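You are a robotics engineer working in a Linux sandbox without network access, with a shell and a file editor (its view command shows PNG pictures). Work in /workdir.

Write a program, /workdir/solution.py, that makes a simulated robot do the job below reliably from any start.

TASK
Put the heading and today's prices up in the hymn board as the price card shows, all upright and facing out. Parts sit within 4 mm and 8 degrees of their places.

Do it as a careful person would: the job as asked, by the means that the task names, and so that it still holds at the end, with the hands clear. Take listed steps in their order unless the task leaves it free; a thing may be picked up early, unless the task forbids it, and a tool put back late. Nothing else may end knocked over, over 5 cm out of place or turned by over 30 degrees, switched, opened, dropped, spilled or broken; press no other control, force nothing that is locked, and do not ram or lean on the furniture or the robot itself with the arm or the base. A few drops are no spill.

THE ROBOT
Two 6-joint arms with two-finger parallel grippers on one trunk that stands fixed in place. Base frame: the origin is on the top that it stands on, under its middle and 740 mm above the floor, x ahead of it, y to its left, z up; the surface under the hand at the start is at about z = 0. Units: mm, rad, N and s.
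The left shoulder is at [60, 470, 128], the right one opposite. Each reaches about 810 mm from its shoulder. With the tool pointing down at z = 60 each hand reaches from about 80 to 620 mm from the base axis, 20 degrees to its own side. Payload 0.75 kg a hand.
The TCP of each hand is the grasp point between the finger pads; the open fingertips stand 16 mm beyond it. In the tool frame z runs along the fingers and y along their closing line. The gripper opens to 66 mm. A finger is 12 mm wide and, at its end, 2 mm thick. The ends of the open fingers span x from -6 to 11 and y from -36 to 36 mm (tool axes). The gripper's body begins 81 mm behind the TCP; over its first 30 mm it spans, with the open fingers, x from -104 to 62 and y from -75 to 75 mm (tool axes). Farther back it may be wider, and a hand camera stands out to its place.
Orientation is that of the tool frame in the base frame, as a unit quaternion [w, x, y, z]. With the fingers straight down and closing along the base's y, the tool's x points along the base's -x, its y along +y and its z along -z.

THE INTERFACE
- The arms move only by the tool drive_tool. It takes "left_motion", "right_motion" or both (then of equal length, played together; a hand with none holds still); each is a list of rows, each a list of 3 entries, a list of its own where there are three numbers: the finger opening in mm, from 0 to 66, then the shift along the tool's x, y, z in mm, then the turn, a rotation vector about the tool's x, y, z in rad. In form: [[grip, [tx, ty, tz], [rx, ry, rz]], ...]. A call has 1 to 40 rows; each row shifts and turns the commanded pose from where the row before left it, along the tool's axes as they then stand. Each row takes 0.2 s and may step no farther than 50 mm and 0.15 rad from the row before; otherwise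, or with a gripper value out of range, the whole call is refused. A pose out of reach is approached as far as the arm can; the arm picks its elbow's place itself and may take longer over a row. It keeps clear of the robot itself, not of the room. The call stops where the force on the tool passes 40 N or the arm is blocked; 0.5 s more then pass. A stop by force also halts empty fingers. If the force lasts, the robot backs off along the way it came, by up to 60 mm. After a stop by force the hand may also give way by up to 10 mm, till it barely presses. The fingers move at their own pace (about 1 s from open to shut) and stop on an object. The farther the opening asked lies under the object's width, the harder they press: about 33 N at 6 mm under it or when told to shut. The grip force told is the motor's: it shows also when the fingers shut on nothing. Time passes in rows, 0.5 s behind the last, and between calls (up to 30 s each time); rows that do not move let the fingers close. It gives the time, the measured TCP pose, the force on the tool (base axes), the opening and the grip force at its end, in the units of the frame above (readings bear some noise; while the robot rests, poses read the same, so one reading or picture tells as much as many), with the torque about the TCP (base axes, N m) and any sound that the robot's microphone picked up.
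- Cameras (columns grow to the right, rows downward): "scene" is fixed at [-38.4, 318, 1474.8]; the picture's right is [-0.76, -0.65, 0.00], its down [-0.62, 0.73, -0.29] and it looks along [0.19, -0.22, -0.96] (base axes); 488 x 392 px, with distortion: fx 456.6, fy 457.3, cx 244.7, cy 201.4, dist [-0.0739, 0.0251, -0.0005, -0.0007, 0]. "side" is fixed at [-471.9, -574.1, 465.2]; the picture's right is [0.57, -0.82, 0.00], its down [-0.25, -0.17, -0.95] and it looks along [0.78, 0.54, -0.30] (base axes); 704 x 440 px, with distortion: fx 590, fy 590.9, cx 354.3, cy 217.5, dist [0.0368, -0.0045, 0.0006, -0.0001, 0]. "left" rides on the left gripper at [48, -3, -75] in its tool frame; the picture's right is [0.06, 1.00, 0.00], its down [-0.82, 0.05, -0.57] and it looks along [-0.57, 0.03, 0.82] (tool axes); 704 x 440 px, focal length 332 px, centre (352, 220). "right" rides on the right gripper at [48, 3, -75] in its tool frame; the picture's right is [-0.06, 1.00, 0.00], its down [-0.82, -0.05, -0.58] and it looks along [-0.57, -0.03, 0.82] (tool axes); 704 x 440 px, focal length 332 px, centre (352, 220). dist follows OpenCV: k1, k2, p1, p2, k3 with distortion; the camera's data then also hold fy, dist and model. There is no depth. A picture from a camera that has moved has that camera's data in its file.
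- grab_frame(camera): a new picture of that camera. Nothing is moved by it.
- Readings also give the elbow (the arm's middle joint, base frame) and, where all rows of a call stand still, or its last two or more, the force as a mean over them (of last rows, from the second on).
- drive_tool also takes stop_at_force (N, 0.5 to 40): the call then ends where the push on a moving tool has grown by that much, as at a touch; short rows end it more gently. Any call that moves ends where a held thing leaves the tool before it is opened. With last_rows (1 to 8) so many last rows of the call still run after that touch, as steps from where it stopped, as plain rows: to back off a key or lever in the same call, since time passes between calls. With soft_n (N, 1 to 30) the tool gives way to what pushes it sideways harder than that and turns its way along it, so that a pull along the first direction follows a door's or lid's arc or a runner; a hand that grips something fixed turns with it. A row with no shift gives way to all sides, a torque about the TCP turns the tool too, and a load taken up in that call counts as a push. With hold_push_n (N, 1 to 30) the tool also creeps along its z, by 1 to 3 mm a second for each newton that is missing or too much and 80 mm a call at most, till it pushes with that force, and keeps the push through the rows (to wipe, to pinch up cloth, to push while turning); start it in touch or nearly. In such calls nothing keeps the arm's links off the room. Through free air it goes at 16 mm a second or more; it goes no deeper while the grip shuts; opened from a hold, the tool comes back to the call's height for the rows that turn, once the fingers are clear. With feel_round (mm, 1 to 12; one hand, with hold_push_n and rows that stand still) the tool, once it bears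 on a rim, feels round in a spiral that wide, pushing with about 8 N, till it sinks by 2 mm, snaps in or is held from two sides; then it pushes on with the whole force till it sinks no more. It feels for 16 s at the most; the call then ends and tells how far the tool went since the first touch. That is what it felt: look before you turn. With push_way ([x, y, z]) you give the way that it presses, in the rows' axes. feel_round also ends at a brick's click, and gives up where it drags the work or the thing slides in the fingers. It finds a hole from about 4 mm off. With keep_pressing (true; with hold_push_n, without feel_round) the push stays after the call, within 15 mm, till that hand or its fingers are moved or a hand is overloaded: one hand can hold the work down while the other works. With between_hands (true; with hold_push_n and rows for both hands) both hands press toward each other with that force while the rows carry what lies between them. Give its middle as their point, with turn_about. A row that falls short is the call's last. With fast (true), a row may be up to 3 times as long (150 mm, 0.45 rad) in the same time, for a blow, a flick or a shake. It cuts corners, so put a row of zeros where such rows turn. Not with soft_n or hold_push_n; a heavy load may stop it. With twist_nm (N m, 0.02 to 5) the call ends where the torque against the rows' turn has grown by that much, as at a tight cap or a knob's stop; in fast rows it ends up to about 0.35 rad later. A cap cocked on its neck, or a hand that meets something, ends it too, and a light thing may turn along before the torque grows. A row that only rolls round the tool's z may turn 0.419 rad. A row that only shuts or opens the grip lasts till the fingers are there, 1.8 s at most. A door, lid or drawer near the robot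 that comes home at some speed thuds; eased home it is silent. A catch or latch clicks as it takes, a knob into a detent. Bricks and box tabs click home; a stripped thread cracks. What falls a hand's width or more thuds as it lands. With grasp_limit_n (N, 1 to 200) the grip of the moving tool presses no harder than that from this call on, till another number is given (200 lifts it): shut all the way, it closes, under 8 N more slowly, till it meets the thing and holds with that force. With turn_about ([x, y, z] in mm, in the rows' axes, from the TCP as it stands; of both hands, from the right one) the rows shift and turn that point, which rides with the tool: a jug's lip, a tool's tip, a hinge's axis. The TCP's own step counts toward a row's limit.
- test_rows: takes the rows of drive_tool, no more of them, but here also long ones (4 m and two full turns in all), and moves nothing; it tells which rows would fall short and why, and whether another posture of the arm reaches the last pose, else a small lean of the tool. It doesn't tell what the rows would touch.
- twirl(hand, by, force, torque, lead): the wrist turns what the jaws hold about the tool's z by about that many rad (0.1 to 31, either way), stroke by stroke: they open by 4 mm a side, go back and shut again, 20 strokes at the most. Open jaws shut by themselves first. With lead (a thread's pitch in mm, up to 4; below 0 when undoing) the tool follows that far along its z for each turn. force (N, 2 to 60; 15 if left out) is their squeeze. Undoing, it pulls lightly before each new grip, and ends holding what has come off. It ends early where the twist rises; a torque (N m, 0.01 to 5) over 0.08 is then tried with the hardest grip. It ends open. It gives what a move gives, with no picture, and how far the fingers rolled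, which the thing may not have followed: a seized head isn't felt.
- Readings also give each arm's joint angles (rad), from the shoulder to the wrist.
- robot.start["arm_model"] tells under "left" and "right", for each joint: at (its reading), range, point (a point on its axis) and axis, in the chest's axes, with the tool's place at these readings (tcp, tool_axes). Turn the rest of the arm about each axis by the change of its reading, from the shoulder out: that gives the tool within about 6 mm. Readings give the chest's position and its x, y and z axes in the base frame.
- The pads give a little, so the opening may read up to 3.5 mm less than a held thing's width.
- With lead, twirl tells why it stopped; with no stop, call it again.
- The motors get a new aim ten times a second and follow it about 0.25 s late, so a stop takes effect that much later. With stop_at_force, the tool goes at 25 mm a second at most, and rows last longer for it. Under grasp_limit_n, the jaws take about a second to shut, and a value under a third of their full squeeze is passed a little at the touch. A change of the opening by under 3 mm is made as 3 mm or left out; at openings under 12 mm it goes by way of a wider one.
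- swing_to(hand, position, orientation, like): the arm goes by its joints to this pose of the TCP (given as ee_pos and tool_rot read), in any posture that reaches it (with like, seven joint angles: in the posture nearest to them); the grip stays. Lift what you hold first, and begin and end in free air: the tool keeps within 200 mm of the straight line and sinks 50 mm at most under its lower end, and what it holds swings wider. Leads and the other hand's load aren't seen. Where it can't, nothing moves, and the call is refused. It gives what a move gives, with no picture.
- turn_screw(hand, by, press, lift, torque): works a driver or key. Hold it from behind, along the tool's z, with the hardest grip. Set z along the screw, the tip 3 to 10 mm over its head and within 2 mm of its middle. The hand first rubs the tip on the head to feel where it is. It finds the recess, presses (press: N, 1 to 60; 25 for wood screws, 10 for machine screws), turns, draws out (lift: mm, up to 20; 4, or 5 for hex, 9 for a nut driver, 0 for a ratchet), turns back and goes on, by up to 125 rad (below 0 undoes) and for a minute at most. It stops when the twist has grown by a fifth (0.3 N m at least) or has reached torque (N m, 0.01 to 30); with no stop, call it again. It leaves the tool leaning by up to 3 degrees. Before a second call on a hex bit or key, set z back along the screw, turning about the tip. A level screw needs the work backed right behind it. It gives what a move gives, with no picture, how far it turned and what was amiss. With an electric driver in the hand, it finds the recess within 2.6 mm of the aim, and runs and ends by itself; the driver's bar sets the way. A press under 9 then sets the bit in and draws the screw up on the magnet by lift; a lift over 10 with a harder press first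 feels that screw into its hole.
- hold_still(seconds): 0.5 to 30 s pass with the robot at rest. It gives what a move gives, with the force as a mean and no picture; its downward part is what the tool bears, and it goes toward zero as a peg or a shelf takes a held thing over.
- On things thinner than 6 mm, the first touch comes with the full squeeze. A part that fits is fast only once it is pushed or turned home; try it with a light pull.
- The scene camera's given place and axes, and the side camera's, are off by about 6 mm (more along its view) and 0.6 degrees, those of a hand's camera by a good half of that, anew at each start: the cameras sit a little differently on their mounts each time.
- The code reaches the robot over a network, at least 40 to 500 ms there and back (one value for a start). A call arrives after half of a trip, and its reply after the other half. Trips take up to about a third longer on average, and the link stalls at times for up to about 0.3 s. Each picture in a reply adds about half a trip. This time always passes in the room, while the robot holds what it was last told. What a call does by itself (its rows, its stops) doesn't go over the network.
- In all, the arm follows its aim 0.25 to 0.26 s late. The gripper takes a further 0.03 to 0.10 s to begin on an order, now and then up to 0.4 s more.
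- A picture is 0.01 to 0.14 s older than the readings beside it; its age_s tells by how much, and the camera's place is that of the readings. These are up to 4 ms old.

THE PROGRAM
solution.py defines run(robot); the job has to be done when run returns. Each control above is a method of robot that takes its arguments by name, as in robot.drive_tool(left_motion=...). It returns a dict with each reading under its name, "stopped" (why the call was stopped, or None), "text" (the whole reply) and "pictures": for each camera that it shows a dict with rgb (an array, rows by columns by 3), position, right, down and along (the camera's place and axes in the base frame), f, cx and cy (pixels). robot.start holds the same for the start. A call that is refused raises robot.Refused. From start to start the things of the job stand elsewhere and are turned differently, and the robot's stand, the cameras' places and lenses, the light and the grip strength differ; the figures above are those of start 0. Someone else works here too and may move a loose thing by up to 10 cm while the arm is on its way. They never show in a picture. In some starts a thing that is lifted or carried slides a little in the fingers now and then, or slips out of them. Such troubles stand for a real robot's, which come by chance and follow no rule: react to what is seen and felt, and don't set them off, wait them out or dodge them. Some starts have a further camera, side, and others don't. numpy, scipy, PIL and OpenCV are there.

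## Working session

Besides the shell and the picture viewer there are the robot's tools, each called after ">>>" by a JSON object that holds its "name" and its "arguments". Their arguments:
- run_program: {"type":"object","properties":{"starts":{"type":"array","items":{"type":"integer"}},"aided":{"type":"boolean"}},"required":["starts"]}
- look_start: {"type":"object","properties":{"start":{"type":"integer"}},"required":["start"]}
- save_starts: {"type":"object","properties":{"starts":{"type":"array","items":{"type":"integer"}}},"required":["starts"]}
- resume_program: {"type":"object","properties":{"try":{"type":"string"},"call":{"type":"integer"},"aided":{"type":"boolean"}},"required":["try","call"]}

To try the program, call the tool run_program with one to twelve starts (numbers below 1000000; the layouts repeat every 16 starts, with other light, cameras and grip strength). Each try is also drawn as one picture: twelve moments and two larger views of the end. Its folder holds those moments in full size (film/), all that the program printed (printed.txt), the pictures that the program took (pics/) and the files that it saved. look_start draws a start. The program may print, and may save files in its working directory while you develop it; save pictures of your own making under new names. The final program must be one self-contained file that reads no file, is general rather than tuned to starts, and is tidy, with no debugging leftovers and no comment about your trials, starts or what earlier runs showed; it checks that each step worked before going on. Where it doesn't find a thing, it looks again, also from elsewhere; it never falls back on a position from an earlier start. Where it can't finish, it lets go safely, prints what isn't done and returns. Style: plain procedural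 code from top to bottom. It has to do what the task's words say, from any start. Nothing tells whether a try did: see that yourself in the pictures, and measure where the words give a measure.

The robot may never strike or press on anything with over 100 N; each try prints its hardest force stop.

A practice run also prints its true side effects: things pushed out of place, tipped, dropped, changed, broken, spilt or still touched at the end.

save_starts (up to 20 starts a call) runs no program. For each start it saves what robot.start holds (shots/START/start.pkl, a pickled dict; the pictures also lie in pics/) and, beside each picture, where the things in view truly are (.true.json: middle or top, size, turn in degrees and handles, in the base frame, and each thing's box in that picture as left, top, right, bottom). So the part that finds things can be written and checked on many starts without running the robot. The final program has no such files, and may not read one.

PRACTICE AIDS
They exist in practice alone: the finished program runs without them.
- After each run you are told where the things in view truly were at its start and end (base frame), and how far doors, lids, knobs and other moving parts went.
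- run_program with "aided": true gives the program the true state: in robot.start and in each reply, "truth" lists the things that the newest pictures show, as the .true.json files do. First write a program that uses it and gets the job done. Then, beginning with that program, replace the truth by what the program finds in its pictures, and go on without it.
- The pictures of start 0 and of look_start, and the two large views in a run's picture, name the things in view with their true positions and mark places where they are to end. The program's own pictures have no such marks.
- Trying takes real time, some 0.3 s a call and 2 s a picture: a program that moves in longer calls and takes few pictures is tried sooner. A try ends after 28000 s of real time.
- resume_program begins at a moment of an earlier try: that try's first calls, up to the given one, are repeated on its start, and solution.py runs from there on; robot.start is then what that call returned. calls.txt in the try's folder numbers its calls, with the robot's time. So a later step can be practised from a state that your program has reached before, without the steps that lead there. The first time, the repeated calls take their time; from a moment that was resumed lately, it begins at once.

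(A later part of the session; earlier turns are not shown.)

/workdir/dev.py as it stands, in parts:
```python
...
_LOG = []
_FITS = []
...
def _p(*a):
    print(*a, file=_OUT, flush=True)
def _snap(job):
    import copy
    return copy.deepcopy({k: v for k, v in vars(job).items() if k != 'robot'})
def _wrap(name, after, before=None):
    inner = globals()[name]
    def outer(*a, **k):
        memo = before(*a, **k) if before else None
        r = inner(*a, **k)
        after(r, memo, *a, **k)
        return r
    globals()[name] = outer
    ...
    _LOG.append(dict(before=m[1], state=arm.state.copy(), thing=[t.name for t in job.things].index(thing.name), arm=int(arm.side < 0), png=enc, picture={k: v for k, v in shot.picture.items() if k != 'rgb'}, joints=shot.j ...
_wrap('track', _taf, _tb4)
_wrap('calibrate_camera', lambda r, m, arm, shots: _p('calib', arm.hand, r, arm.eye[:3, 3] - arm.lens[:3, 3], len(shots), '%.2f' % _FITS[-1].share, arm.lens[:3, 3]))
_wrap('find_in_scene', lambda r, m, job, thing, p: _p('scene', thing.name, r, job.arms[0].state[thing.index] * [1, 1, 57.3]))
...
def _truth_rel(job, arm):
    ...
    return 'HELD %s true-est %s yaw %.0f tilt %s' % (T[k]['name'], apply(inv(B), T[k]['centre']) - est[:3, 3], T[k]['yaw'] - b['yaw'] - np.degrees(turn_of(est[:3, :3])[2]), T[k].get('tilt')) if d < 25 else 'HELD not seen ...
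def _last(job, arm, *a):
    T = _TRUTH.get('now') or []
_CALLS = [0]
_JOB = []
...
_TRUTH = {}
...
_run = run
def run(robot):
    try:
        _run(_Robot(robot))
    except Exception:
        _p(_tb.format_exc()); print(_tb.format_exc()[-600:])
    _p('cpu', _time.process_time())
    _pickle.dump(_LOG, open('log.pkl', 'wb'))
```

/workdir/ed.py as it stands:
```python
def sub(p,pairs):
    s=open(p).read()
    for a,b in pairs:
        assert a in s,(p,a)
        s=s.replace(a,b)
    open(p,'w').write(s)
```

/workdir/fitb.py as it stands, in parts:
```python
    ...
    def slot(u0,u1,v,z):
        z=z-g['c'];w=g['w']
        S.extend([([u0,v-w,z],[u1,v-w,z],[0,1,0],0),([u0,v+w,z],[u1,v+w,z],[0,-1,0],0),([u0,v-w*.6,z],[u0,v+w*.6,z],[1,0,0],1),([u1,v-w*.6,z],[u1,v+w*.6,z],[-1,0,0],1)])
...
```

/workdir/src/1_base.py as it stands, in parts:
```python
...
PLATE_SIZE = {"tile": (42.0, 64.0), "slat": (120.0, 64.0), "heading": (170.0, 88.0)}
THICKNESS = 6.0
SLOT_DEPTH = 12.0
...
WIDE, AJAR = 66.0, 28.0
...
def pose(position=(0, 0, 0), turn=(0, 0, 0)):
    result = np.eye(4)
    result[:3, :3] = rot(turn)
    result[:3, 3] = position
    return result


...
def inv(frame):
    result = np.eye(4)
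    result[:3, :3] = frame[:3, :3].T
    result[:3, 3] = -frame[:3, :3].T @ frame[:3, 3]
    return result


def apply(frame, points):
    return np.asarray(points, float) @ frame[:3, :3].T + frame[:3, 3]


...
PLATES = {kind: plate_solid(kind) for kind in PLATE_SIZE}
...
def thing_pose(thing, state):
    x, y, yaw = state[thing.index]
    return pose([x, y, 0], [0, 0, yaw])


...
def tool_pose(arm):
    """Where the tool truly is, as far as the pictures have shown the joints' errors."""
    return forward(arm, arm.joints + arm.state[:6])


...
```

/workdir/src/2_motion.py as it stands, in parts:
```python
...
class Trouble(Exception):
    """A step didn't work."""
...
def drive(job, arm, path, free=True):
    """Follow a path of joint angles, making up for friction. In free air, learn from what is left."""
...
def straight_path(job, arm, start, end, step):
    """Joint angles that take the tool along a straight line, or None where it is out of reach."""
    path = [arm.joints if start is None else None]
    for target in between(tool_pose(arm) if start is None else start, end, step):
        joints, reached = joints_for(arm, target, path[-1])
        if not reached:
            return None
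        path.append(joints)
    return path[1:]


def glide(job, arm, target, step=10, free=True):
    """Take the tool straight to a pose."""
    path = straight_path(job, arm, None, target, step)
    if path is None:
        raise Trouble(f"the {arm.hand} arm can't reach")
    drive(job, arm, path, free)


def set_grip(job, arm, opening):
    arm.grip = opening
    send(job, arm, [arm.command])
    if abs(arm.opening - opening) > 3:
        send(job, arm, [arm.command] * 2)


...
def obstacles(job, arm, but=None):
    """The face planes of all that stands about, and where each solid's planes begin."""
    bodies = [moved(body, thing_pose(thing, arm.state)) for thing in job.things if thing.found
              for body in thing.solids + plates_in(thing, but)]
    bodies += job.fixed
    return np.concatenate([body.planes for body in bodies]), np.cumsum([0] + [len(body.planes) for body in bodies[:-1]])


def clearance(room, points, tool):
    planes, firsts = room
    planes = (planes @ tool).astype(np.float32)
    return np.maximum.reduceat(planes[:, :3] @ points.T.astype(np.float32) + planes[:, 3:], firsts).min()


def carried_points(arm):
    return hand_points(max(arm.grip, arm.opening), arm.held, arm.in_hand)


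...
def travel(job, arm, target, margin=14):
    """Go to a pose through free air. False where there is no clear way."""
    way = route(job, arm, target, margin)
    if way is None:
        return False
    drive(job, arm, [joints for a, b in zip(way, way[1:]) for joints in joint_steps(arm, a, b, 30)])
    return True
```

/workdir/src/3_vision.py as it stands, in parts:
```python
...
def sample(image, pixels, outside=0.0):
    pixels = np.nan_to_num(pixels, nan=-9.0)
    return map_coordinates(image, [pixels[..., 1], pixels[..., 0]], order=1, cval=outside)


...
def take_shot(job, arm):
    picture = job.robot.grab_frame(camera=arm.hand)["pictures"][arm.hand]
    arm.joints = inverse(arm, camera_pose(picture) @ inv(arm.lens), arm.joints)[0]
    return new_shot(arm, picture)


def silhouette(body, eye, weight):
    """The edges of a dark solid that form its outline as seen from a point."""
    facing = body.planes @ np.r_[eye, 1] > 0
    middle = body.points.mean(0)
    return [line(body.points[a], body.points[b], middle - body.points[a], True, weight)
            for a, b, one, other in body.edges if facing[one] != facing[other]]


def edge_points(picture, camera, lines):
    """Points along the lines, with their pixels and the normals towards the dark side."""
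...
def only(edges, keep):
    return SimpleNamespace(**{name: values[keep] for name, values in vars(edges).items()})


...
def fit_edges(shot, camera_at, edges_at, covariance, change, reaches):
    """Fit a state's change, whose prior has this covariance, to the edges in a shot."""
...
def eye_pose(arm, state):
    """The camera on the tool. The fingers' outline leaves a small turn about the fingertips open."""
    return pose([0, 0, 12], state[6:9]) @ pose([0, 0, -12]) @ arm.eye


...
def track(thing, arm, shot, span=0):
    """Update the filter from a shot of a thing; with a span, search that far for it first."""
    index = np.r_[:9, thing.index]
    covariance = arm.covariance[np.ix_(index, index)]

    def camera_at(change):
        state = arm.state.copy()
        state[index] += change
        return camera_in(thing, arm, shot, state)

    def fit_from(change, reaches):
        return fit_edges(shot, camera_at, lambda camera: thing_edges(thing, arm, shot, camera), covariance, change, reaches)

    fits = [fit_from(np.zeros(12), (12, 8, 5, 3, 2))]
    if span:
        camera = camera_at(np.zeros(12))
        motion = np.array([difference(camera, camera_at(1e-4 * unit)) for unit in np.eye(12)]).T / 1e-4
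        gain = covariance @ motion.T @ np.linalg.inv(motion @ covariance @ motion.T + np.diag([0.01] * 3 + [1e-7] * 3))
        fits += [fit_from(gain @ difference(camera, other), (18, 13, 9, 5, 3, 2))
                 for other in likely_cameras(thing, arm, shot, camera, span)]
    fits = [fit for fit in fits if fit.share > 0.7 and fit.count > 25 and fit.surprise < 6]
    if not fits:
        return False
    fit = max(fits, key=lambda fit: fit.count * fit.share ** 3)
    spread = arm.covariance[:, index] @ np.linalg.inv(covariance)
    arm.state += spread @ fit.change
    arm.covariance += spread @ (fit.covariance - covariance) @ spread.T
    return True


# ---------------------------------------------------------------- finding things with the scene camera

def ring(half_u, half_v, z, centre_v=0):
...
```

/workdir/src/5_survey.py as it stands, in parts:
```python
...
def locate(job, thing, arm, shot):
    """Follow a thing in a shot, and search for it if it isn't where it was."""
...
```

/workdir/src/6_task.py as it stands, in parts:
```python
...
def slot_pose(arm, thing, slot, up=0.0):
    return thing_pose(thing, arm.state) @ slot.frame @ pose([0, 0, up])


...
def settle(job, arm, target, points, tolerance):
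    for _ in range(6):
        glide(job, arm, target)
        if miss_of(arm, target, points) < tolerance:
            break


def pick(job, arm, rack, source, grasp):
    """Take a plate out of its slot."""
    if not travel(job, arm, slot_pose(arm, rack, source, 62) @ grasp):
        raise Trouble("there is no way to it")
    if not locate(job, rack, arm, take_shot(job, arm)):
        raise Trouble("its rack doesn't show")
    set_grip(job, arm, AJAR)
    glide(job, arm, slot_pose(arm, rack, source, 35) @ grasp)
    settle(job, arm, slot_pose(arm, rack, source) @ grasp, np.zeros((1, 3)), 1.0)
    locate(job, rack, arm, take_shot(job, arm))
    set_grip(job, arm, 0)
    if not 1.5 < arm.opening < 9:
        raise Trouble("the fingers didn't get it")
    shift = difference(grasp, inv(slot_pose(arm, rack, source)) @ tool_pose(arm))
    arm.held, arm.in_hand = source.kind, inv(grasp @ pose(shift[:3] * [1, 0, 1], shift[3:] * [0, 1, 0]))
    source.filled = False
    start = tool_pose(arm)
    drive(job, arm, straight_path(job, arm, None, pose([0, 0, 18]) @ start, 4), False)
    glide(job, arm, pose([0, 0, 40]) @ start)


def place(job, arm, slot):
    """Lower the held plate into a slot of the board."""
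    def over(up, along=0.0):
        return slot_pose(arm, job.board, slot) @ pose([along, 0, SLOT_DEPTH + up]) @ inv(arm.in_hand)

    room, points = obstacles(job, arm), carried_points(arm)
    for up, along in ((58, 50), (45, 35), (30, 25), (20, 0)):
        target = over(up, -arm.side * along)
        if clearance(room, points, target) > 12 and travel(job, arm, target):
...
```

View /workdir/v/m.png

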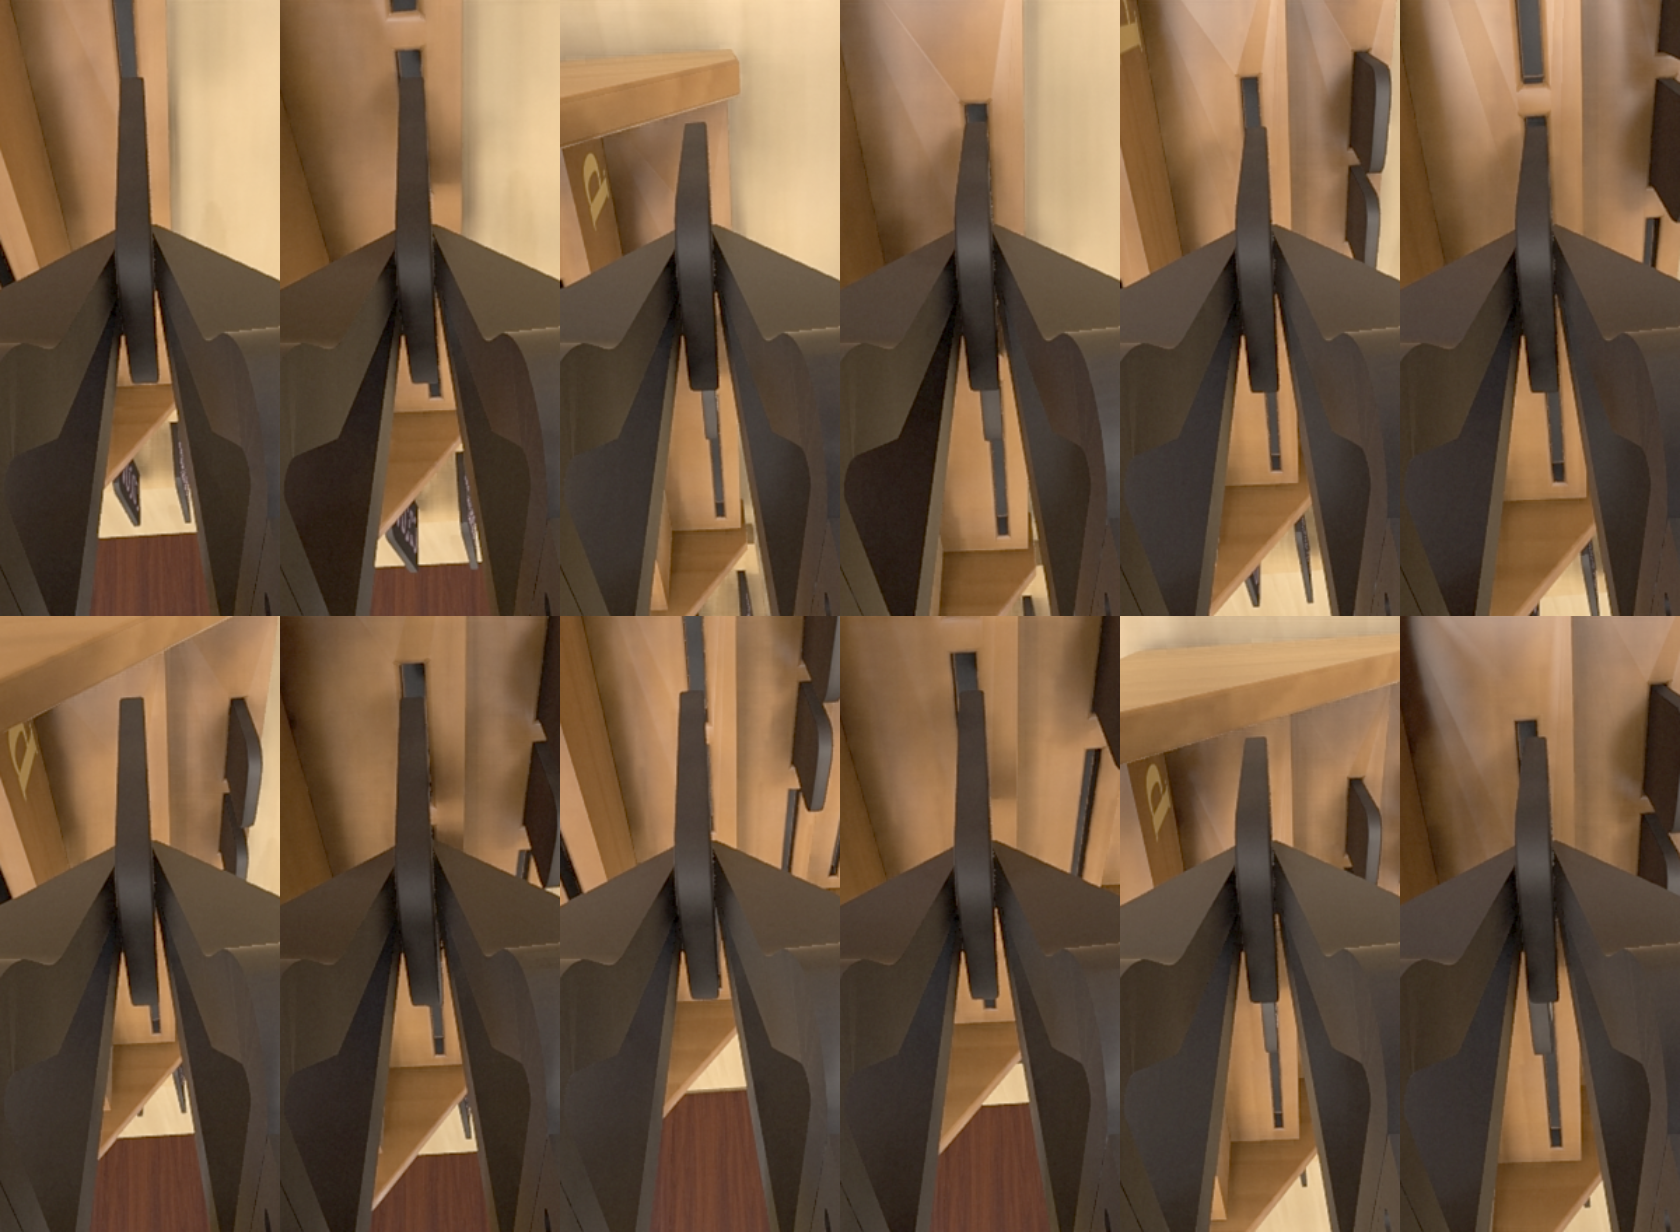

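```bash
cd /workdir && python - <<'EOF'
from ed import sub
s=open('src/6_task.py').read()
a=s.index('def place('); b=s.index('def run(')
s=s[:a]+'''def over_slot(job, arm, slot, up, along=0.0, back=0.0, tip=0.0):
    """The tool's pose at which the held plate's corner on the camera's side is so far from the slot's end."""
    corner = np.array([-arm.side * PLATE_SIZE[slot.kind][0] / 2, 0, 0])
    place = pose(corner + [-arm.side * along, back, SLOT_DEPTH + up], [0, -arm.side * tip, 0]) @ pose(-corner)
    return slot_pose(arm, job.board, slot) @ place @ inv(arm.in_hand)


def held_corners(arm):
    half = PLATE_SIZE[arm.held][0] / 2
    return apply(arm.in_hand, [[-arm.side * half, 0, 0], [arm.side * half, 0, 0]])


def corner_heights(job, arm, slot):
    """How high the held plate's lower corners stand over the slot's floor."""
    return apply(inv(slot_pose(arm, job.board, slot)) @ tool_pose(arm), held_corners(arm))[:, 2]


def glide_through(job, arm, targets, step, free=False):
    path, start = [], None
    for target in targets:
        path += straight_path(job, arm, start, target, step)
        start = target
    drive(job, arm, path, free)


def place(job, arm, slot):
    """Lower the held plate into a slot of the board."""
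    def over(*where):
        return over_slot(job, arm, slot, *where)

    tip = np.radians(TIP[slot.kind])
    room, points = obstacles(job, arm), carried_points(arm)
    for up, along in ((58, 50), (45, 35), (30, 25), (20, 0)):
        target = over(up, along, -18)
        if clearance(room, points, target) > 12 and travel(job, arm, target):
            break
    else:
        raise Trouble("there is no way to its slot")
    shot = take_shot(job, arm)
    fit_held(arm, shot)
    if not locate(job, job.board, arm, shot):
        raise Trouble("the board doesn't show")
    for back in (0, 1.2, -1.2, 2.4, -2.4):
        if not travel(job, arm, over(16, -4, back, tip), 8):
            raise Trouble("there is no way to its slot")
        locate(job, job.board, arm, take_shot(job, arm))
        glide(job, arm, over(8, -4, back, tip))
        settle(job, arm, over(3, -4, back, tip), held_corners(arm), 0.8)
        glide(job, arm, over(-4.5, -4, back, tip), 2, False)
        note('corner', job, arm, slot)
        glide(job, arm, over(-4.5, 2, back, tip), 2, False)
        note('end', job, arm, slot)
        glide(job, arm, over(-7, 2, back, 0), 2, False)
        note('upright', job, arm, slot)
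        glide(job, arm, over(-SLOT_DEPTH - 3, 0, back, 0), 2, False)
        note('down', job, arm, slot)
        if corner_heights(job, arm, slot).max() < 7:
            break
        glide(job, arm, over(16, 0, back, 0), 4, False)
    else:
        raise Trouble("it didn't go into its slot")
    glide(job, arm, over(-SLOT_DEPTH), 3, False)
    locate(job, job.board, arm, take_shot(job, arm))
    set_grip(job, arm, AJAR)
    slot.filled, arm.held = True, None
    glide(job, arm, over(25))
    set_grip(job, arm, WIDE)
    locate(job, job.board, arm, take_shot(job, arm))


def note(*a):
    pass


'''+s[b:]
s=s.replace('''    glide(job, arm, pose([0, 0, 40]) @ start)
''','''    glide(job, arm, pose([0, 0, 40]) @ start)
    fit_held(arm, take_shot(job, arm))
''')
open('src/6_task.py','w').write(s)
sub('src/1_base.py',[('THICKNESS = 6.0','TIP = {"tile": 8.0, "slat": 5.0, "heading": 4.0}\nTHICKNESS = 6.0')])
sub('src/2_motion.py',[("path = [arm.joints if start is None else None]","path = [arm.joints]")])
sub('src/3_vision.py',[("# ---------------------------------------------------------------- finding things with the scene camera",
'''def fit_held(arm, shot):
    """Find where the plate lies between the fingers, from its outline as seen edge-on."""
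    eye = eye_pose(arm, arm.state)

    def in_hand_at(change):
        return pose(change[:3], change[3:]) @ arm.in_hand

    def edges_at(camera):
        lines = np.array(silhouette(PLATES[arm.held], camera[:3, 3], 0.2))
        lines[np.abs(lines[:, 1] - lines[:, 4]) > 1, 10] = 2.0
        edges = edge_points(shot.picture, camera, lines)
        return only(edges, sample(shot.free, edges.pixels) > 0.9)

    fit = fit_edges(shot, lambda change: inv(in_hand_at(change)) @ eye, edges_at,
                    np.diag([2, 0.4, 4, 0.006, 0.04, 0.006]) ** 2, np.zeros(6), (16, 10, 5, 3, 2))
    if fit.share > 0.6:
        arm.in_hand = in_hand_at(fit.change)
    return fit.share > 0.6


# ---------------------------------------------------------------- finding things with the scene camera''')])
sub('src/5_survey.py',[('''        return True
    return False


def read_rack''','''        return True
    return track(thing, arm, shot, 20)


def read_rack''')])
sub('dev.py',[("def _last(job, arm, *a):\n    T = _TRUTH.get('now') or []\n",'''def note(what, job, arm, slot):
    c = apply(inv(slot_pose(arm, job.board, slot)) @ tool_pose(arm), held_corners(arm)) - [[-arm.side * PLATE_SIZE[arm.held][0] / 2, 0, 12], [arm.side * PLATE_SIZE[arm.held][0] / 2, 0, 12]]
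    _p('   NOTE', what, c[0], c[1], 'F', thing_pose(job.board, arm.state)[:3, :3].T @ arm.force)
def _fh4(arm, shot):
    _FITS.clear()
    return _snap(_JOB[0])
def _fhaf(r, m, arm, shot):
    f = _FITS[-1]; job = _JOB[0]
    ok, enc = cv2.imencode('.png', shot.picture['rgb'])
    _p('  held#%d' % len(_LOG), r, 'share %.2f n %d' % (f.share, f.count), f.change[:3], np.degrees(f.change[3:]), _truth_rel(job, arm))
    _LOG.append(dict(before=m, state=arm.state.copy(), in_hand=arm.in_hand.copy(), thing=-1, arm=int(arm.side < 0), png=enc, picture={k: v for k, v in shot.picture.items() if k != 'rgb'}, joints=shot.joints, ok=r, truth=_TRUTH.get('now')))
_wrap('fit_held', _fhaf, _fh4)
'''),("ok=r))\n_wrap('track'","ok=r, truth=_TRUTH.get('now')))\n_wrap('track'")])
EOF
sh mk.sh
```

```text
(no output)
```

>>> {"name": "run_program", "arguments": {"starts": [0,1,2,3], "aided": true}}

```text
start 0: the program ran to its end; ended at 31 s after 12 calls; force stops 0; side effects: none; picture: runs/009_start0/film.png
truly, at the start (base frame, mm): hymn board middle [247.0, 48.0, 111.0], turned -90.0 degrees; heading board middle [422.0, 335.0, 50.0], turned -116.0 degrees; tea slat middle [377.0, 358.0, 38.0], turned -116.0 degrees; number eight tile middle [297.0, -199.0, 38.0], turned -75.0 degrees; number zero tile middle [254.0, -272.0, 38.0], turned -75.0 degrees; coffee slat middle [243.0, 424.0, 38.0], turned -116.0 degrees; number nine tile middle [211.0, -345.0, 38.0], turned -75.0 degrees; number five tile middle [312.0, -257.0, 38.0], turned -75.0 degrees; doughnut slat middle [332.0, 380.0, 38.0], turned -116.0 degrees; number six tile middle [239.0, -214.0, 38.0], turned -75.0 degrees; number five tile middle [181.0, -229.0, 38.0], turned -75.0 degrees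; number two tile middle [327.0, -315.0, 38.0], turned -75.0 degrees; number seven tile middle [269.0, -330.0, 38.0], turned -75.0 degrees; number three tile middle [196.0, -287.0, 38.0], turned -75.0 degrees; number rack middle [254.0, -272.0, 9.0], turned -75.0 degrees; price card middle [546.0, -310.0, 133.0], turned -108.0 degrees
truly, at the end (base frame, mm): hymn board middle [342.0, 57.0, 111.0], turned -82.0 degrees; heading board middle [422.0, 335.0, 50.0], turned -116.0 degrees; tea slat middle [377.0, 358.0, 38.0], turned -116.0 degrees; number eight tile middle [297.0, -199.0, 38.0], turned -75.0 degrees; number zero tile middle [254.0, -272.0, 38.0], turned -75.0 degrees; coffee slat middle [243.0, 424.0, 38.0], turned -116.0 degrees; number nine tile middle [211.0, -345.0, 38.0], turned -75.0 degrees; number five tile middle [312.0, -257.0, 38.0], turned -75.0 degrees; doughnut slat middle [332.0, 380.0, 38.0], turned -116.0 degrees; number six tile middle [239.0, -214.0, 38.0], turned -75.0 degrees; number five tile middle [181.0, -229.0, 38.0], turned -75.0 degrees; number three tile middle [196.0, -287.0, 38.0], turned -75.0 degrees; number rack middle [254.0, -272.0, 9.0], turned -75.0 degrees; number seven tile middle [269.0, -330.0, 38.0], turned -75.0 degrees; number two tile middle [327.0, -315.0, 38.0], turned -75.0 degrees; price card middle [546.0, -310.0, 133.0], turned -108.0 degrees
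Traceback (most recent call last):
  File "solution.py", line 1244, in run
    _run(_Robot(robot))
    ~~~~^^^^^^^^^^^^^^^
  File "solution.py", line 1147, in run
    learn_arm(job, right)
    ~~~~~~~~~^^^^^^^^^^^^
  File "solution.py", line 945, in learn_arm
    raise Trouble(f"the {arm.hand} camera doesn't show the board")
<run_path>.Trouble: the right camera doesn't show the board

start 1: the program ran to its end; ended at 587 s after 363 calls; force stops 0; side effects: none; picture: runs/009_start1/film.png
truly, at the start (base frame, mm): hymn board middle [253.0, -49.0, 111.0], turned -94.0 degrees; heading board middle [378.0, 243.0, 50.0], turned -89.0 degrees; tea slat middle [328.0, 242.0, 38.0], turned -89.0 degrees; number eight tile middle [363.0, -295.0, 38.0], turned -91.0 degrees; number zero tile middle [302.0, -354.0, 38.0], turned -91.0 degrees; coffee slat middle [178.0, 239.0, 38.0], turned -89.0 degrees; number nine tile middle [241.0, -413.0, 38.0], turned -91.0 degrees; number five tile middle [362.0, -355.0, 38.0], turned -91.0 degrees; doughnut slat middle [278.0, 241.0, 38.0], turned -89.0 degrees; number six tile middle [303.0, -294.0, 38.0], turned -91.0 degrees; number five tile middle [243.0, -293.0, 38.0], turned -91.0 degrees; number three tile middle [242.0, -353.0, 38.0], turned -91.0 degrees; number rack middle [302.0, -354.0, 9.0], turned -91.0 degrees; number seven tile middle [301.0, -414.0, 38.0], turned -91.0 degrees; number two tile middle [361.0, -415.0, 38.0], turned -91.0 degrees; cocoa slat middle [228.0, 240.0, 38.0], turned -89.0 degrees
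truly, at the end (base frame, mm): hymn board middle [253.0, -49.0, 111.0], turned -94.0 degrees; heading board middle [327.0, -53.0, 212.0], turned -94.0 degrees; tea slat middle [282.0, 22.0, 148.0], turned -94.0 degrees; number eight tile middle [275.0, -75.0, 148.0], turned -94.0 degrees; number zero tile middle [273.0, -128.0, 148.0], turned -94.0 degrees; coffee slat middle [232.0, 24.0, 96.0], turned -94.0 degrees; number nine tile middle [226.0, -72.0, 96.0], turned -94.0 degrees; number five tile middle [222.0, -124.0, 96.0], turned -94.0 degrees; doughnut slat middle [182.0, 28.0, 44.0], turned -94.0 degrees; number six tile middle [176.0, -69.0, 44.0], turned -94.0 degrees; number five tile middle [172.0, -120.0, 44.0], turned -94.0 degrees; number three tile middle [239.0, -354.0, 38.0], turned -90.0 degrees; cocoa slat middle [227.0, 240.0, 38.0], turned -89.0 degrees; slat rack middle [277.0, 241.0, 9.0], turned -89.0 degrees; number rack middle [299.0, -354.0, 9.0], turned -90.0 degrees; number seven tile middle [299.0, -414.0, 38.0], turned -90.0 degrees
Traceback (most recent call last):
  File "solution.py", line 1244, in run
    _run(_Robot(robot))
    ~~~~^^^^^^^^^^^^^^^
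  File "solution.py", line 1159, in run
    park(job, arm)
    ~~~~^^^^^^^^^^
  File "solution.py", line 915, in park
    raise Trouble(f"the {arm.hand} arm has no clear way back")
<run_path>.Trouble: the left arm has no clear way back

start 2: the program ran to its end; ended at 312 s after 189 calls; force stops 0; side effects: none; picture: runs/009_start2/film.png
truly, at the start (base frame, mm): hymn board middle [264.0, 45.0, 111.0], turned -91.0 degrees; heading board middle [525.0, 355.0, 50.0], turned -90.0 degrees; tea slat middle [475.0, 355.0, 38.0], turned -90.0 degrees; number eight tile middle [311.0, -179.0, 38.0], turned -67.0 degrees; number zero tile middle [279.0, -258.0, 38.0], turned -67.0 degrees; coffee slat middle [325.0, 355.0, 38.0], turned -90.0 degrees; number nine tile middle [248.0, -337.0, 38.0], turned -67.0 degrees; number five tile middle [335.0, -234.0, 38.0], turned -67.0 degrees; doughnut slat middle [425.0, 355.0, 38.0], turned -90.0 degrees; number six tile middle [256.0, -203.0, 38.0], turned -67.0 degrees; number five tile middle [201.0, -226.0, 38.0], turned -67.0 degrees; number two tile middle [358.0, -289.0, 38.0], turned -67.0 degrees; number three tile middle [224.0, -281.0, 38.0], turned -67.0 degrees; number rack middle [279.0, -258.0, 9.0], turned -67.0 degrees; number seven tile middle [303.0, -313.0, 38.0], turned -67.0 degrees; cocoa slat middle [375.0, 355.0, 38.0], turned -90.0 degrees
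truly, at the end (base frame, mm): hymn board middle [264.0, 45.0, 111.0], turned -91.0 degrees; heading board middle [525.0, 355.0, 50.0], turned -90.0 degrees; tea slat middle [475.0, 355.0, 38.0], turned -90.0 degrees; number eight tile middle [289.0, 20.0, 148.0], turned -91.0 degrees; number zero tile middle [288.0, -32.0, 148.0], turned -91.0 degrees; coffee slat middle [325.0, 355.0, 38.0], turned -90.0 degrees; number nine tile middle [239.0, 21.0, 96.0], turned -91.0 degrees; number five tile middle [238.0, -31.0, 96.0], turned -91.0 degrees; doughnut slat middle [425.0, 355.0, 38.0], turned -90.0 degrees; number six tile middle [189.0, 22.0, 44.0], turned -91.0 degrees; number five tile middle [188.0, -31.0, 44.0], turned -91.0 degrees; number rack middle [279.0, -258.0, 9.0], turned -67.0 degrees; number three tile middle [224.0, -282.0, 38.0], turned -67.0 degrees; number two tile middle [358.0, -289.0, 38.0], turned -67.0 degrees; number seven tile middle [303.0, -313.0, 38.0], turned -67.0 degrees; price card middle [608.0, -217.0, 133.0], turned -97.0 degrees
Traceback (most recent call last):
  File "solution.py", line 1244, in run
    _run(_Robot(robot))
    ~~~~^^^^^^^^^^^^^^^
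  File "solution.py", line 1159, in run
    park(job, arm)
    ~~~~^^^^^^^^^^
  File "solution.py", line 915, in park
    raise Trouble(f"the {arm.hand} arm has no clear way back")
<run_path>.Trouble: the right arm has no clear way back

start 3: the program ran to its end; ended at 437 s after 268 calls; force stops 0; side effects: none; picture: runs/009_start3/film.png
truly, at the start (base frame, mm): hymn board middle [338.0, 60.0, 111.0], turned -88.0 degrees; heading board middle [403.0, 341.0, 50.0], turned -107.0 degrees; tea slat middle [355.0, 355.0, 38.0], turned -107.0 degrees; number eight tile middle [329.0, -175.0, 38.0], turned -68.0 degrees; number zero tile middle [295.0, -252.0, 38.0], turned -68.0 degrees; coffee slat middle [212.0, 399.0, 38.0], turned -107.0 degrees; number nine tile middle [261.0, -330.0, 38.0], turned -68.0 degrees; number five tile middle [351.0, -230.0, 38.0], turned -68.0 degrees; doughnut slat middle [307.0, 370.0, 38.0], turned -107.0 degrees; number six tile middle [273.0, -197.0, 38.0], turned -68.0 degrees; number five tile middle [217.0, -219.0, 38.0], turned -68.0 degrees; number three tile middle [239.0, -274.0, 38.0], turned -68.0 degrees; number rack middle [295.0, -252.0, 9.0], turned -68.0 degrees; number two tile middle [373.0, -286.0, 38.0], turned -68.0 degrees; number seven tile middle [317.0, -308.0, 38.0], turned -68.0 degrees; cocoa slat middle [259.0, 385.0, 38.0], turned -107.0 degrees
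truly, at the end (base frame, mm): hymn board middle [338.0, 60.0, 111.0], turned -88.0 degrees; heading board middle [403.0, 341.0, 50.0], turned -107.0 degrees; tea slat middle [355.0, 355.0, 38.0], turned -107.0 degrees; number eight tile middle [364.0, 36.0, 148.0], turned -88.0 degrees; number zero tile middle [365.0, -16.0, 148.0], turned -88.0 degrees; coffee slat middle [212.0, 399.0, 38.0], turned -107.0 degrees; number nine tile middle [314.0, 33.0, 96.0], turned -88.0 degrees; number five tile middle [316.0, -18.0, 96.0], turned -88.0 degrees; doughnut slat middle [307.0, 370.0, 38.0], turned -107.0 degrees; number six tile middle [263.0, 32.0, 44.0], turned -88.0 degrees; number five tile middle [266.0, -21.0, 44.0], turned -88.0 degrees; price card middle [587.0, -199.0, 133.0], turned -92.0 degrees; number rack middle [294.0, -253.0, 9.0], turned -69.0 degrees; number two tile middle [372.0, -287.0, 38.0], turned -69.0 degrees; number three tile middle [238.0, -274.0, 38.0], turned -69.0 degrees; number seven tile middle [316.0, -309.0, 38.0], turned -69.0 degrees
Traceback (most recent call last):
  File "solution.py", line 1244, in run
    _run(_Robot(robot))
    ~~~~^^^^^^^^^^^^^^^
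  File "solution.py", line 1159, in run
    park(job, arm)
    ~~~~^^^^^^^^^^
  File "solution.py", line 915, in park
    raise Trouble(f"the {arm.hand} arm has no clear way back")
<run_path>.Trouble: the right arm has no clear way back
```

```bash
cd /workdir && cat runs/009_start0/dev.txt | cut -c1-200 | head -24; grep -v "drive" runs/009_start1/dev.txt | sed -n '18,200p' | grep -v "track\|^    HELD" | cut -c1-170
```

```text
scene hymn board True [247.5  35.  -90. ]
scene price card True [ 452.5 -287.5 -107. ]
    drive left 33 miss mm [ 1.3 -0.4  0.9] mrad [-6.5 -0.5 -2.4  1.   0.4 -4.2] way [ 1 -1  1 -1 -1 -1] F [ 0.2 -3.6  4.4] op 65.9 call 4
    drive right 25 miss mm [ 0.7 -0.2  1.5] mrad [-1.4 -4.2 -1.3 -1.6 -1.  -2.2] way [ 1 -1  1 -1 -1 -1] F [0.  1.5 2. ] op 65.9 call 5
scene hymn board True [245.   37.5 -90. ]
scene slat rack True [ 327.5  365.  -116. ]
scene number rack True [ 250. -275.  -75.]
scene price card True [ 452.5 -290.  -108. ]
    drive right 18 miss mm [ 0.3 -0.  -0.1] mrad [-1.5  0.3  0.2  1.5 -0.3  1.3] way [-1  1 -1  1 -1 -1] F [-4.5 -5.6 -3.4] op 65.9 call 7
    drive right 12 miss mm [-1.  -0.2  0.3] mrad [ 0.7 -2.5  1.7  3.3 -0.8  0.7] way [ 1 -1  1 -1 -1  1] F [1.  5.8 4. ] op 65.9 call 9
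    drive right 13 miss mm [ 0.2 -0.5  0.5] mrad [ 0.5  0.7 -3.6 -4.   6.2  5.1] way [-1 -1  1  1 -1 -1] F [1.4 5.6 3.6] op 65.9 call 11
calib right True [-1.2 -3.7  0.5] 3 0.98 [ 48.6   2.5 -74.2]
  track#0 right hymn board 60 False share 0.79 n 769 sur 7.2 at [163.  -17.9 285.5] jump [0. 0. 0.] [0. 0. 0.]
  track#1 right hymn board 60 False share 0.81 n 841 sur 7.6 at [155.9 -78.4 280.6] jump [0. 0. 0.] [0. 0. 0.]
  track#2 right hymn board 60 False share 0.79 n 798 sur 7.8 at [209.7 -55.  253.1] jump [0. 0. 0.] [0. 0. 0.]
Traceback (most recent call last):
  File "solution.py", line 1244, in run
    _run(_Robot(robot))
    ~~~~^^^^^^^^^^^^^^^
  File "solution.py", line 1147, in run
    learn_arm(job, right)
    ~~~~~~~~~^^^^^^^^^^^^
  File "solution.py", line 945, in learn_arm
    raise Trouble(f"the {arm.hand} camera doesn't show the board")
== PLATE tile [-60. -60.] -> [ 77. -75.  12.] tilt 10 call 54
  held#19 True share 1.00 n 37 [-0.6  0.   0.1] [0.1 0.  0. ] HELD number five tile true-est [ 0.4 -1.4 -0.1] yaw 1 tilt 0
  held#20 True share 1.00 n 36 [-0.1  0.   0.1] [0.1 0.2 0. ] HELD number five tile true-est [ 1.3 -1.3  1.2] yaw -0 tilt 1
   NOTE corner [-5.6  0.4 -4.1] [-5.2  0.3  1.9] F [-0.8  0.6  3.1]
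   NOTE end [-0.2  0.2 -2.3] [0.3 0.1 4. ] F [-8.3  1.9 -3.8]
   NOTE upright [-0.1  0.2 -7.4] [-0.1  0.  -7.3] F [4.4 0.1 0.6]
   NOTE down [ -1.2   0.2 -14.2] [ -1.2   0.  -14. ] F [-0.6  0.1  5.8]
== PLATE tile [ 60. -60.] -> [ 25. -25.  64.] tilt 0 call 81
  held#27 True share 0.85 n 28 [ 1.9  0.2 -2. ] [0.1 4.5 0. ] HELD number nine tile true-est [-2.4 -2.6 -2.3] yaw 1 tilt 0
  held#28 True share 1.00 n 35 [-2.5 -0.1  2.9] [ 0.  -4.3 -0. ] HELD number nine tile true-est [ 1.5 -1.   2.1] yaw -0 tilt 5
   NOTE corner [-5.2  0.9 -3.1] [-4.8  1.1  2.8] F [-0.4 -0.   2.8]
   NOTE end [-0.3 -0.3 -1.3] [ 0.1 -0.2  4.9] F [-6.7  2.3  1.3]
   NOTE upright [-0.1  0.5 -6.6] [-0.1  0.5 -6.4] F [ 5.5 -1.3 -0.4]
   NOTE down [ -1.1   0.7 -13.2] [ -1.1   0.7 -13.1] F [0.4 1.2 2.4]
== PLATE tile [ 0. 60.] -> [ 77. -25.  64.] tilt 0 call 112
  held#35 True share 1.00 n 35 [-0.4  0.1  0.1] [ 0.  -0.5 -0.1] HELD number five tile true-est [ 0.2 -3.4  0.2] yaw -0 tilt 0
  held#36 True share 1.00 n 35 [-0.3 -0.1  0.3] [0.1 0.3 0. ] HELD number five tile true-est [ 0.9 -2.1  1.3] yaw 0 tilt 1
   NOTE corner [-4.8  0.5 -4.5] [-4.4  0.7  1.5] F [-0.5  1.1  2.3]
   NOTE end [-0.4  0.2 -4.8] [0.  0.3 1.2] F [-9.6  3.4 -1.2]
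   NOTE upright [ 0.3  0.1 -6.6] [ 0.3  0.5 -6.4] F [ 5.3 -1.1 -0.5]
   NOTE down [ -1.5   0.4 -15. ] [ -1.5   0.5 -14.6] F [-2.8  1.8  8.5]
== PLATE tile [-60.  60.] -> [ 25.  25. 116.] tilt 0 call 140
  held#43 True share 0.85 n 22 [ 2.1  0.  -3.3] [0.1 4.1 0. ] HELD number eight tile true-est [-3.9 -4.1 -2.9] yaw 1 tilt 0
  held#44 False share 0.55 n 22 [-0.6  0.   0.6] [ 0.1 -0.1  0. ] HELD number eight tile true-est [-2.9 -2.6 -3. ] yaw -0 tilt 4
   NOTE corner [-3.8  0.6 -4.1] [-3.4  0.5  1.9] F [-0.9  0.8  2.1]
   NOTE end [ 1.8  0.3 -5.2] [2.3 0.3 0.8] F [-8.1  4.6  0.7]
   NOTE upright [2.8 1.4 0.4] [2.8 1.5 0.8] F [ 8.1 -3.4  3.1]
   NOTE down [ 4.   2.4 -2.2] [ 4.   2.5 -1.6] F [12.2 -4.5 14.6]
   NOTE corner [-4.4  1.1 -4.7] [-4.   1.   1.3] F [-1.3  0.7  2.9]
   NOTE end [ 2.1  0.7 -4.5] [2.5 0.6 1.4] F [-7.4  4.1  2. ]
   NOTE upright [ 2.2  1.7 -2.1] [ 2.2  1.5 -1.5] F [ 8.1 -1.3  3.5]
   NOTE down [ 2.3  1.9 -2.7] [ 2.3  1.6 -1.9] F [ 5.9 -1.  15.8]
   NOTE corner [-6.5 -0.9  2.3] [-6.  -1.   8.7] F [-3.5  1.6 12.5]
   NOTE end [-2.1 -2.4  2. ] [-1.6 -2.6  8.8] F [-6.8  2.   3.8]
   NOTE upright [-3.  -1.8  2.5] [-3.  -2.1  3.5] F [ 3.1 -2.2  8.8]
   NOTE down [-7.7 -2.1 -0.6] [-7.7 -2.5  1.2] F [-4.1  1.6 17. ]
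   NOTE corner [-4.7  1.7 -2.9] [-4.3  1.7  3. ] F [0.3 0.6 2.6]
   NOTE end [ 1.2  1.7 -5.2] [1.6 1.5 0.6] F [-7.2  3.   0.8]
   NOTE upright [ 1.2  1.  -7.8] [ 1.2  0.9 -7.5] F [ 7.2 -2.9 -1.4]
   NOTE down [  1.4   1.4 -12.3] [  1.4   1.4 -12.5] F [3.8 0.1 3.9]
== PLATE tile [0. 0.] -> [ 77.  25. 116.] tilt 0 call 200
  held#54 True share 1.00 n 34 [-0.6  0.1  0.4] [ 0.  -0.3  0. ] HELD number zero tile true-est [-0.3 -3.8  0.9] yaw 1 tilt 0
  held#55 True share 1.00 n 34 [-0.2 -0.   0.2] [0.  0.2 0. ] HELD number zero tile true-est [ 1.4 -2.   1. ] yaw 0 tilt 0
   NOTE corner [-3.9  0.4 -4.8] [-3.5  0.3  0.8] F [-0.3 -0.4  2.6]
   NOTE end [-0.4  0.2 -3.3] [0.  0.2 2.8] F [-8.3  3.5  0.3]
   NOTE upright [-0.2  0.2 -5.1] [-0.2  0.2 -4.6] F [ 4.3 -1.7 -1.5]
   NOTE down [ -0.8   0.1 -14.9] [ -0.8   0.2 -14.9] F [ 4.  -1.7  2. ]
calib left True [-2.8 -3.2  0.8] 3 1.00 [ 49.   -2.6 -74.6]
== PLATE slat [0. 0.] -> [-72. -75.  12.] tilt 0 call 245
  held#69 True share 0.99 n 45 [-0.5 -0.   0.3] [-0.3  0.1  0.3] HELD doughnut slat true-est [ 0.6 -5.6 -0.3] yaw 0 tilt 0
  held#70 True share 0.85 n 44 [ 0.  -0.  -0.2] [0.  0.3 0.1] HELD doughnut slat true-est [-0.6 -6.3 -1.2] yaw 0 tilt 1
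   NOTE corner [ 5.   0.1 -3.4] [ 4.5 -0.5  7.6] F [2.  1.2 2.5]
   NOTE end [-0.8  0.1 -6.2] [-1.3 -0.2  4.3] F [ 9.   2.4 -1.4]
   NOTE upright [-0.6  0.8 -5.9] [-0.6  0.9 -5.1] F [-8.5 -2.1 -1.4]
   NOTE down [ -0.2   0.3 -13.6] [ -0.2   0.5 -13. ] F [2.  1.3 4.8]
== PLATE slat [   0. -100.] -> [-72. -25.  64.] tilt 0 call 272
  held#78 False share 0.56 n 41 [-0.3  0.   0.7] [-0.2  0.2  0.2] HELD coffee slat true-est [ 0.8 -4.4  0.3] yaw -0 tilt 0
  held#79 True share 0.66 n 31 [-0.   0.1  0.1] [-0.1  0.1  0. ] HELD coffee slat true-est [ 1.6 -5.1 -0.5] yaw -0 tilt 0
   NOTE corner [ 4.6  0.3 -7. ] [4.1 0.  3.8] F [2.5 2.7 2.7]
   NOTE end [-1.3  0.1 -5.3] [-1.8 -0.5  5.6] F [11.3  4.3 -1.5]
   NOTE upright [-1.7  0.4 -7.5] [-1.7  0.4 -6.8] F [-9.  -3.4 -2.4]
   NOTE down [  0.4   0.4 -14. ] [  0.4   0.7 -13.2] F [0.6 1.3 7.7]
== PLATE slat [ 0. 50.] -> [-72.  25. 116.] tilt 0 call 301
  held#86 True share 0.84 n 34 [ 0.  -0.1 -0.7] [0.1 0.8 0.1] HELD tea slat true-est [-0.7 -3.8 -0.7] yaw 1 tilt 0
  held#87 True share 0.67 n 31 [-0.1  0.1  0.1] [-0.2 -0.1  0.2] HELD tea slat true-est [-0.4 -3.2 -1.7] yaw 0 tilt 1
   NOTE corner [ 3.2 -0.  -5.3] [2.8 0.2 4.8] F [2.5 1.9 2.3]
   NOTE end [-1.1 -0.4 -3.8] [-1.6  0.1  6.6] F [11.7  5.7  1.4]
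   NOTE upright [-1.1 -0.4 -6.7] [-1.1 -0.1 -5.5] F [-8.6 -4.5 -3.4]
   NOTE down [ -0.3  -0.2 -12.9] [ -0.4   0.1 -12.5] F [1.4 1.2 5.7]
== PLATE heading [  0. 100.] -> [  0.  75. 168.] tilt 30 call 330
  held#94 True share 0.83 n 26 [0.5 0.  0.5] [0.  0.2 0.1] HELD heading board true-est [-1.4 -3.1 -0.3] yaw 1 tilt 0
  held#95 True share 0.78 n 31 [-0. -0.  0.] [-0.  -0.   0.1] HELD heading board true-est [-0.6 -1.4 -1.3] yaw 0 tilt 0
   NOTE corner [ 2.4 -0.7 -2.7] [ 2.  -1.1  8.7] F [ 0.6  0.4 -2.6]
   NOTE end [-1.1 -1.  -2.1] [-1.5 -2.1 10.5] F [11.8  7.8  4.6]
   NOTE upright [ -1.6  -0.5 -10. ] [ -1.6  -0.3 -10.9] F [-10.2  -6.8  -6. ]
```

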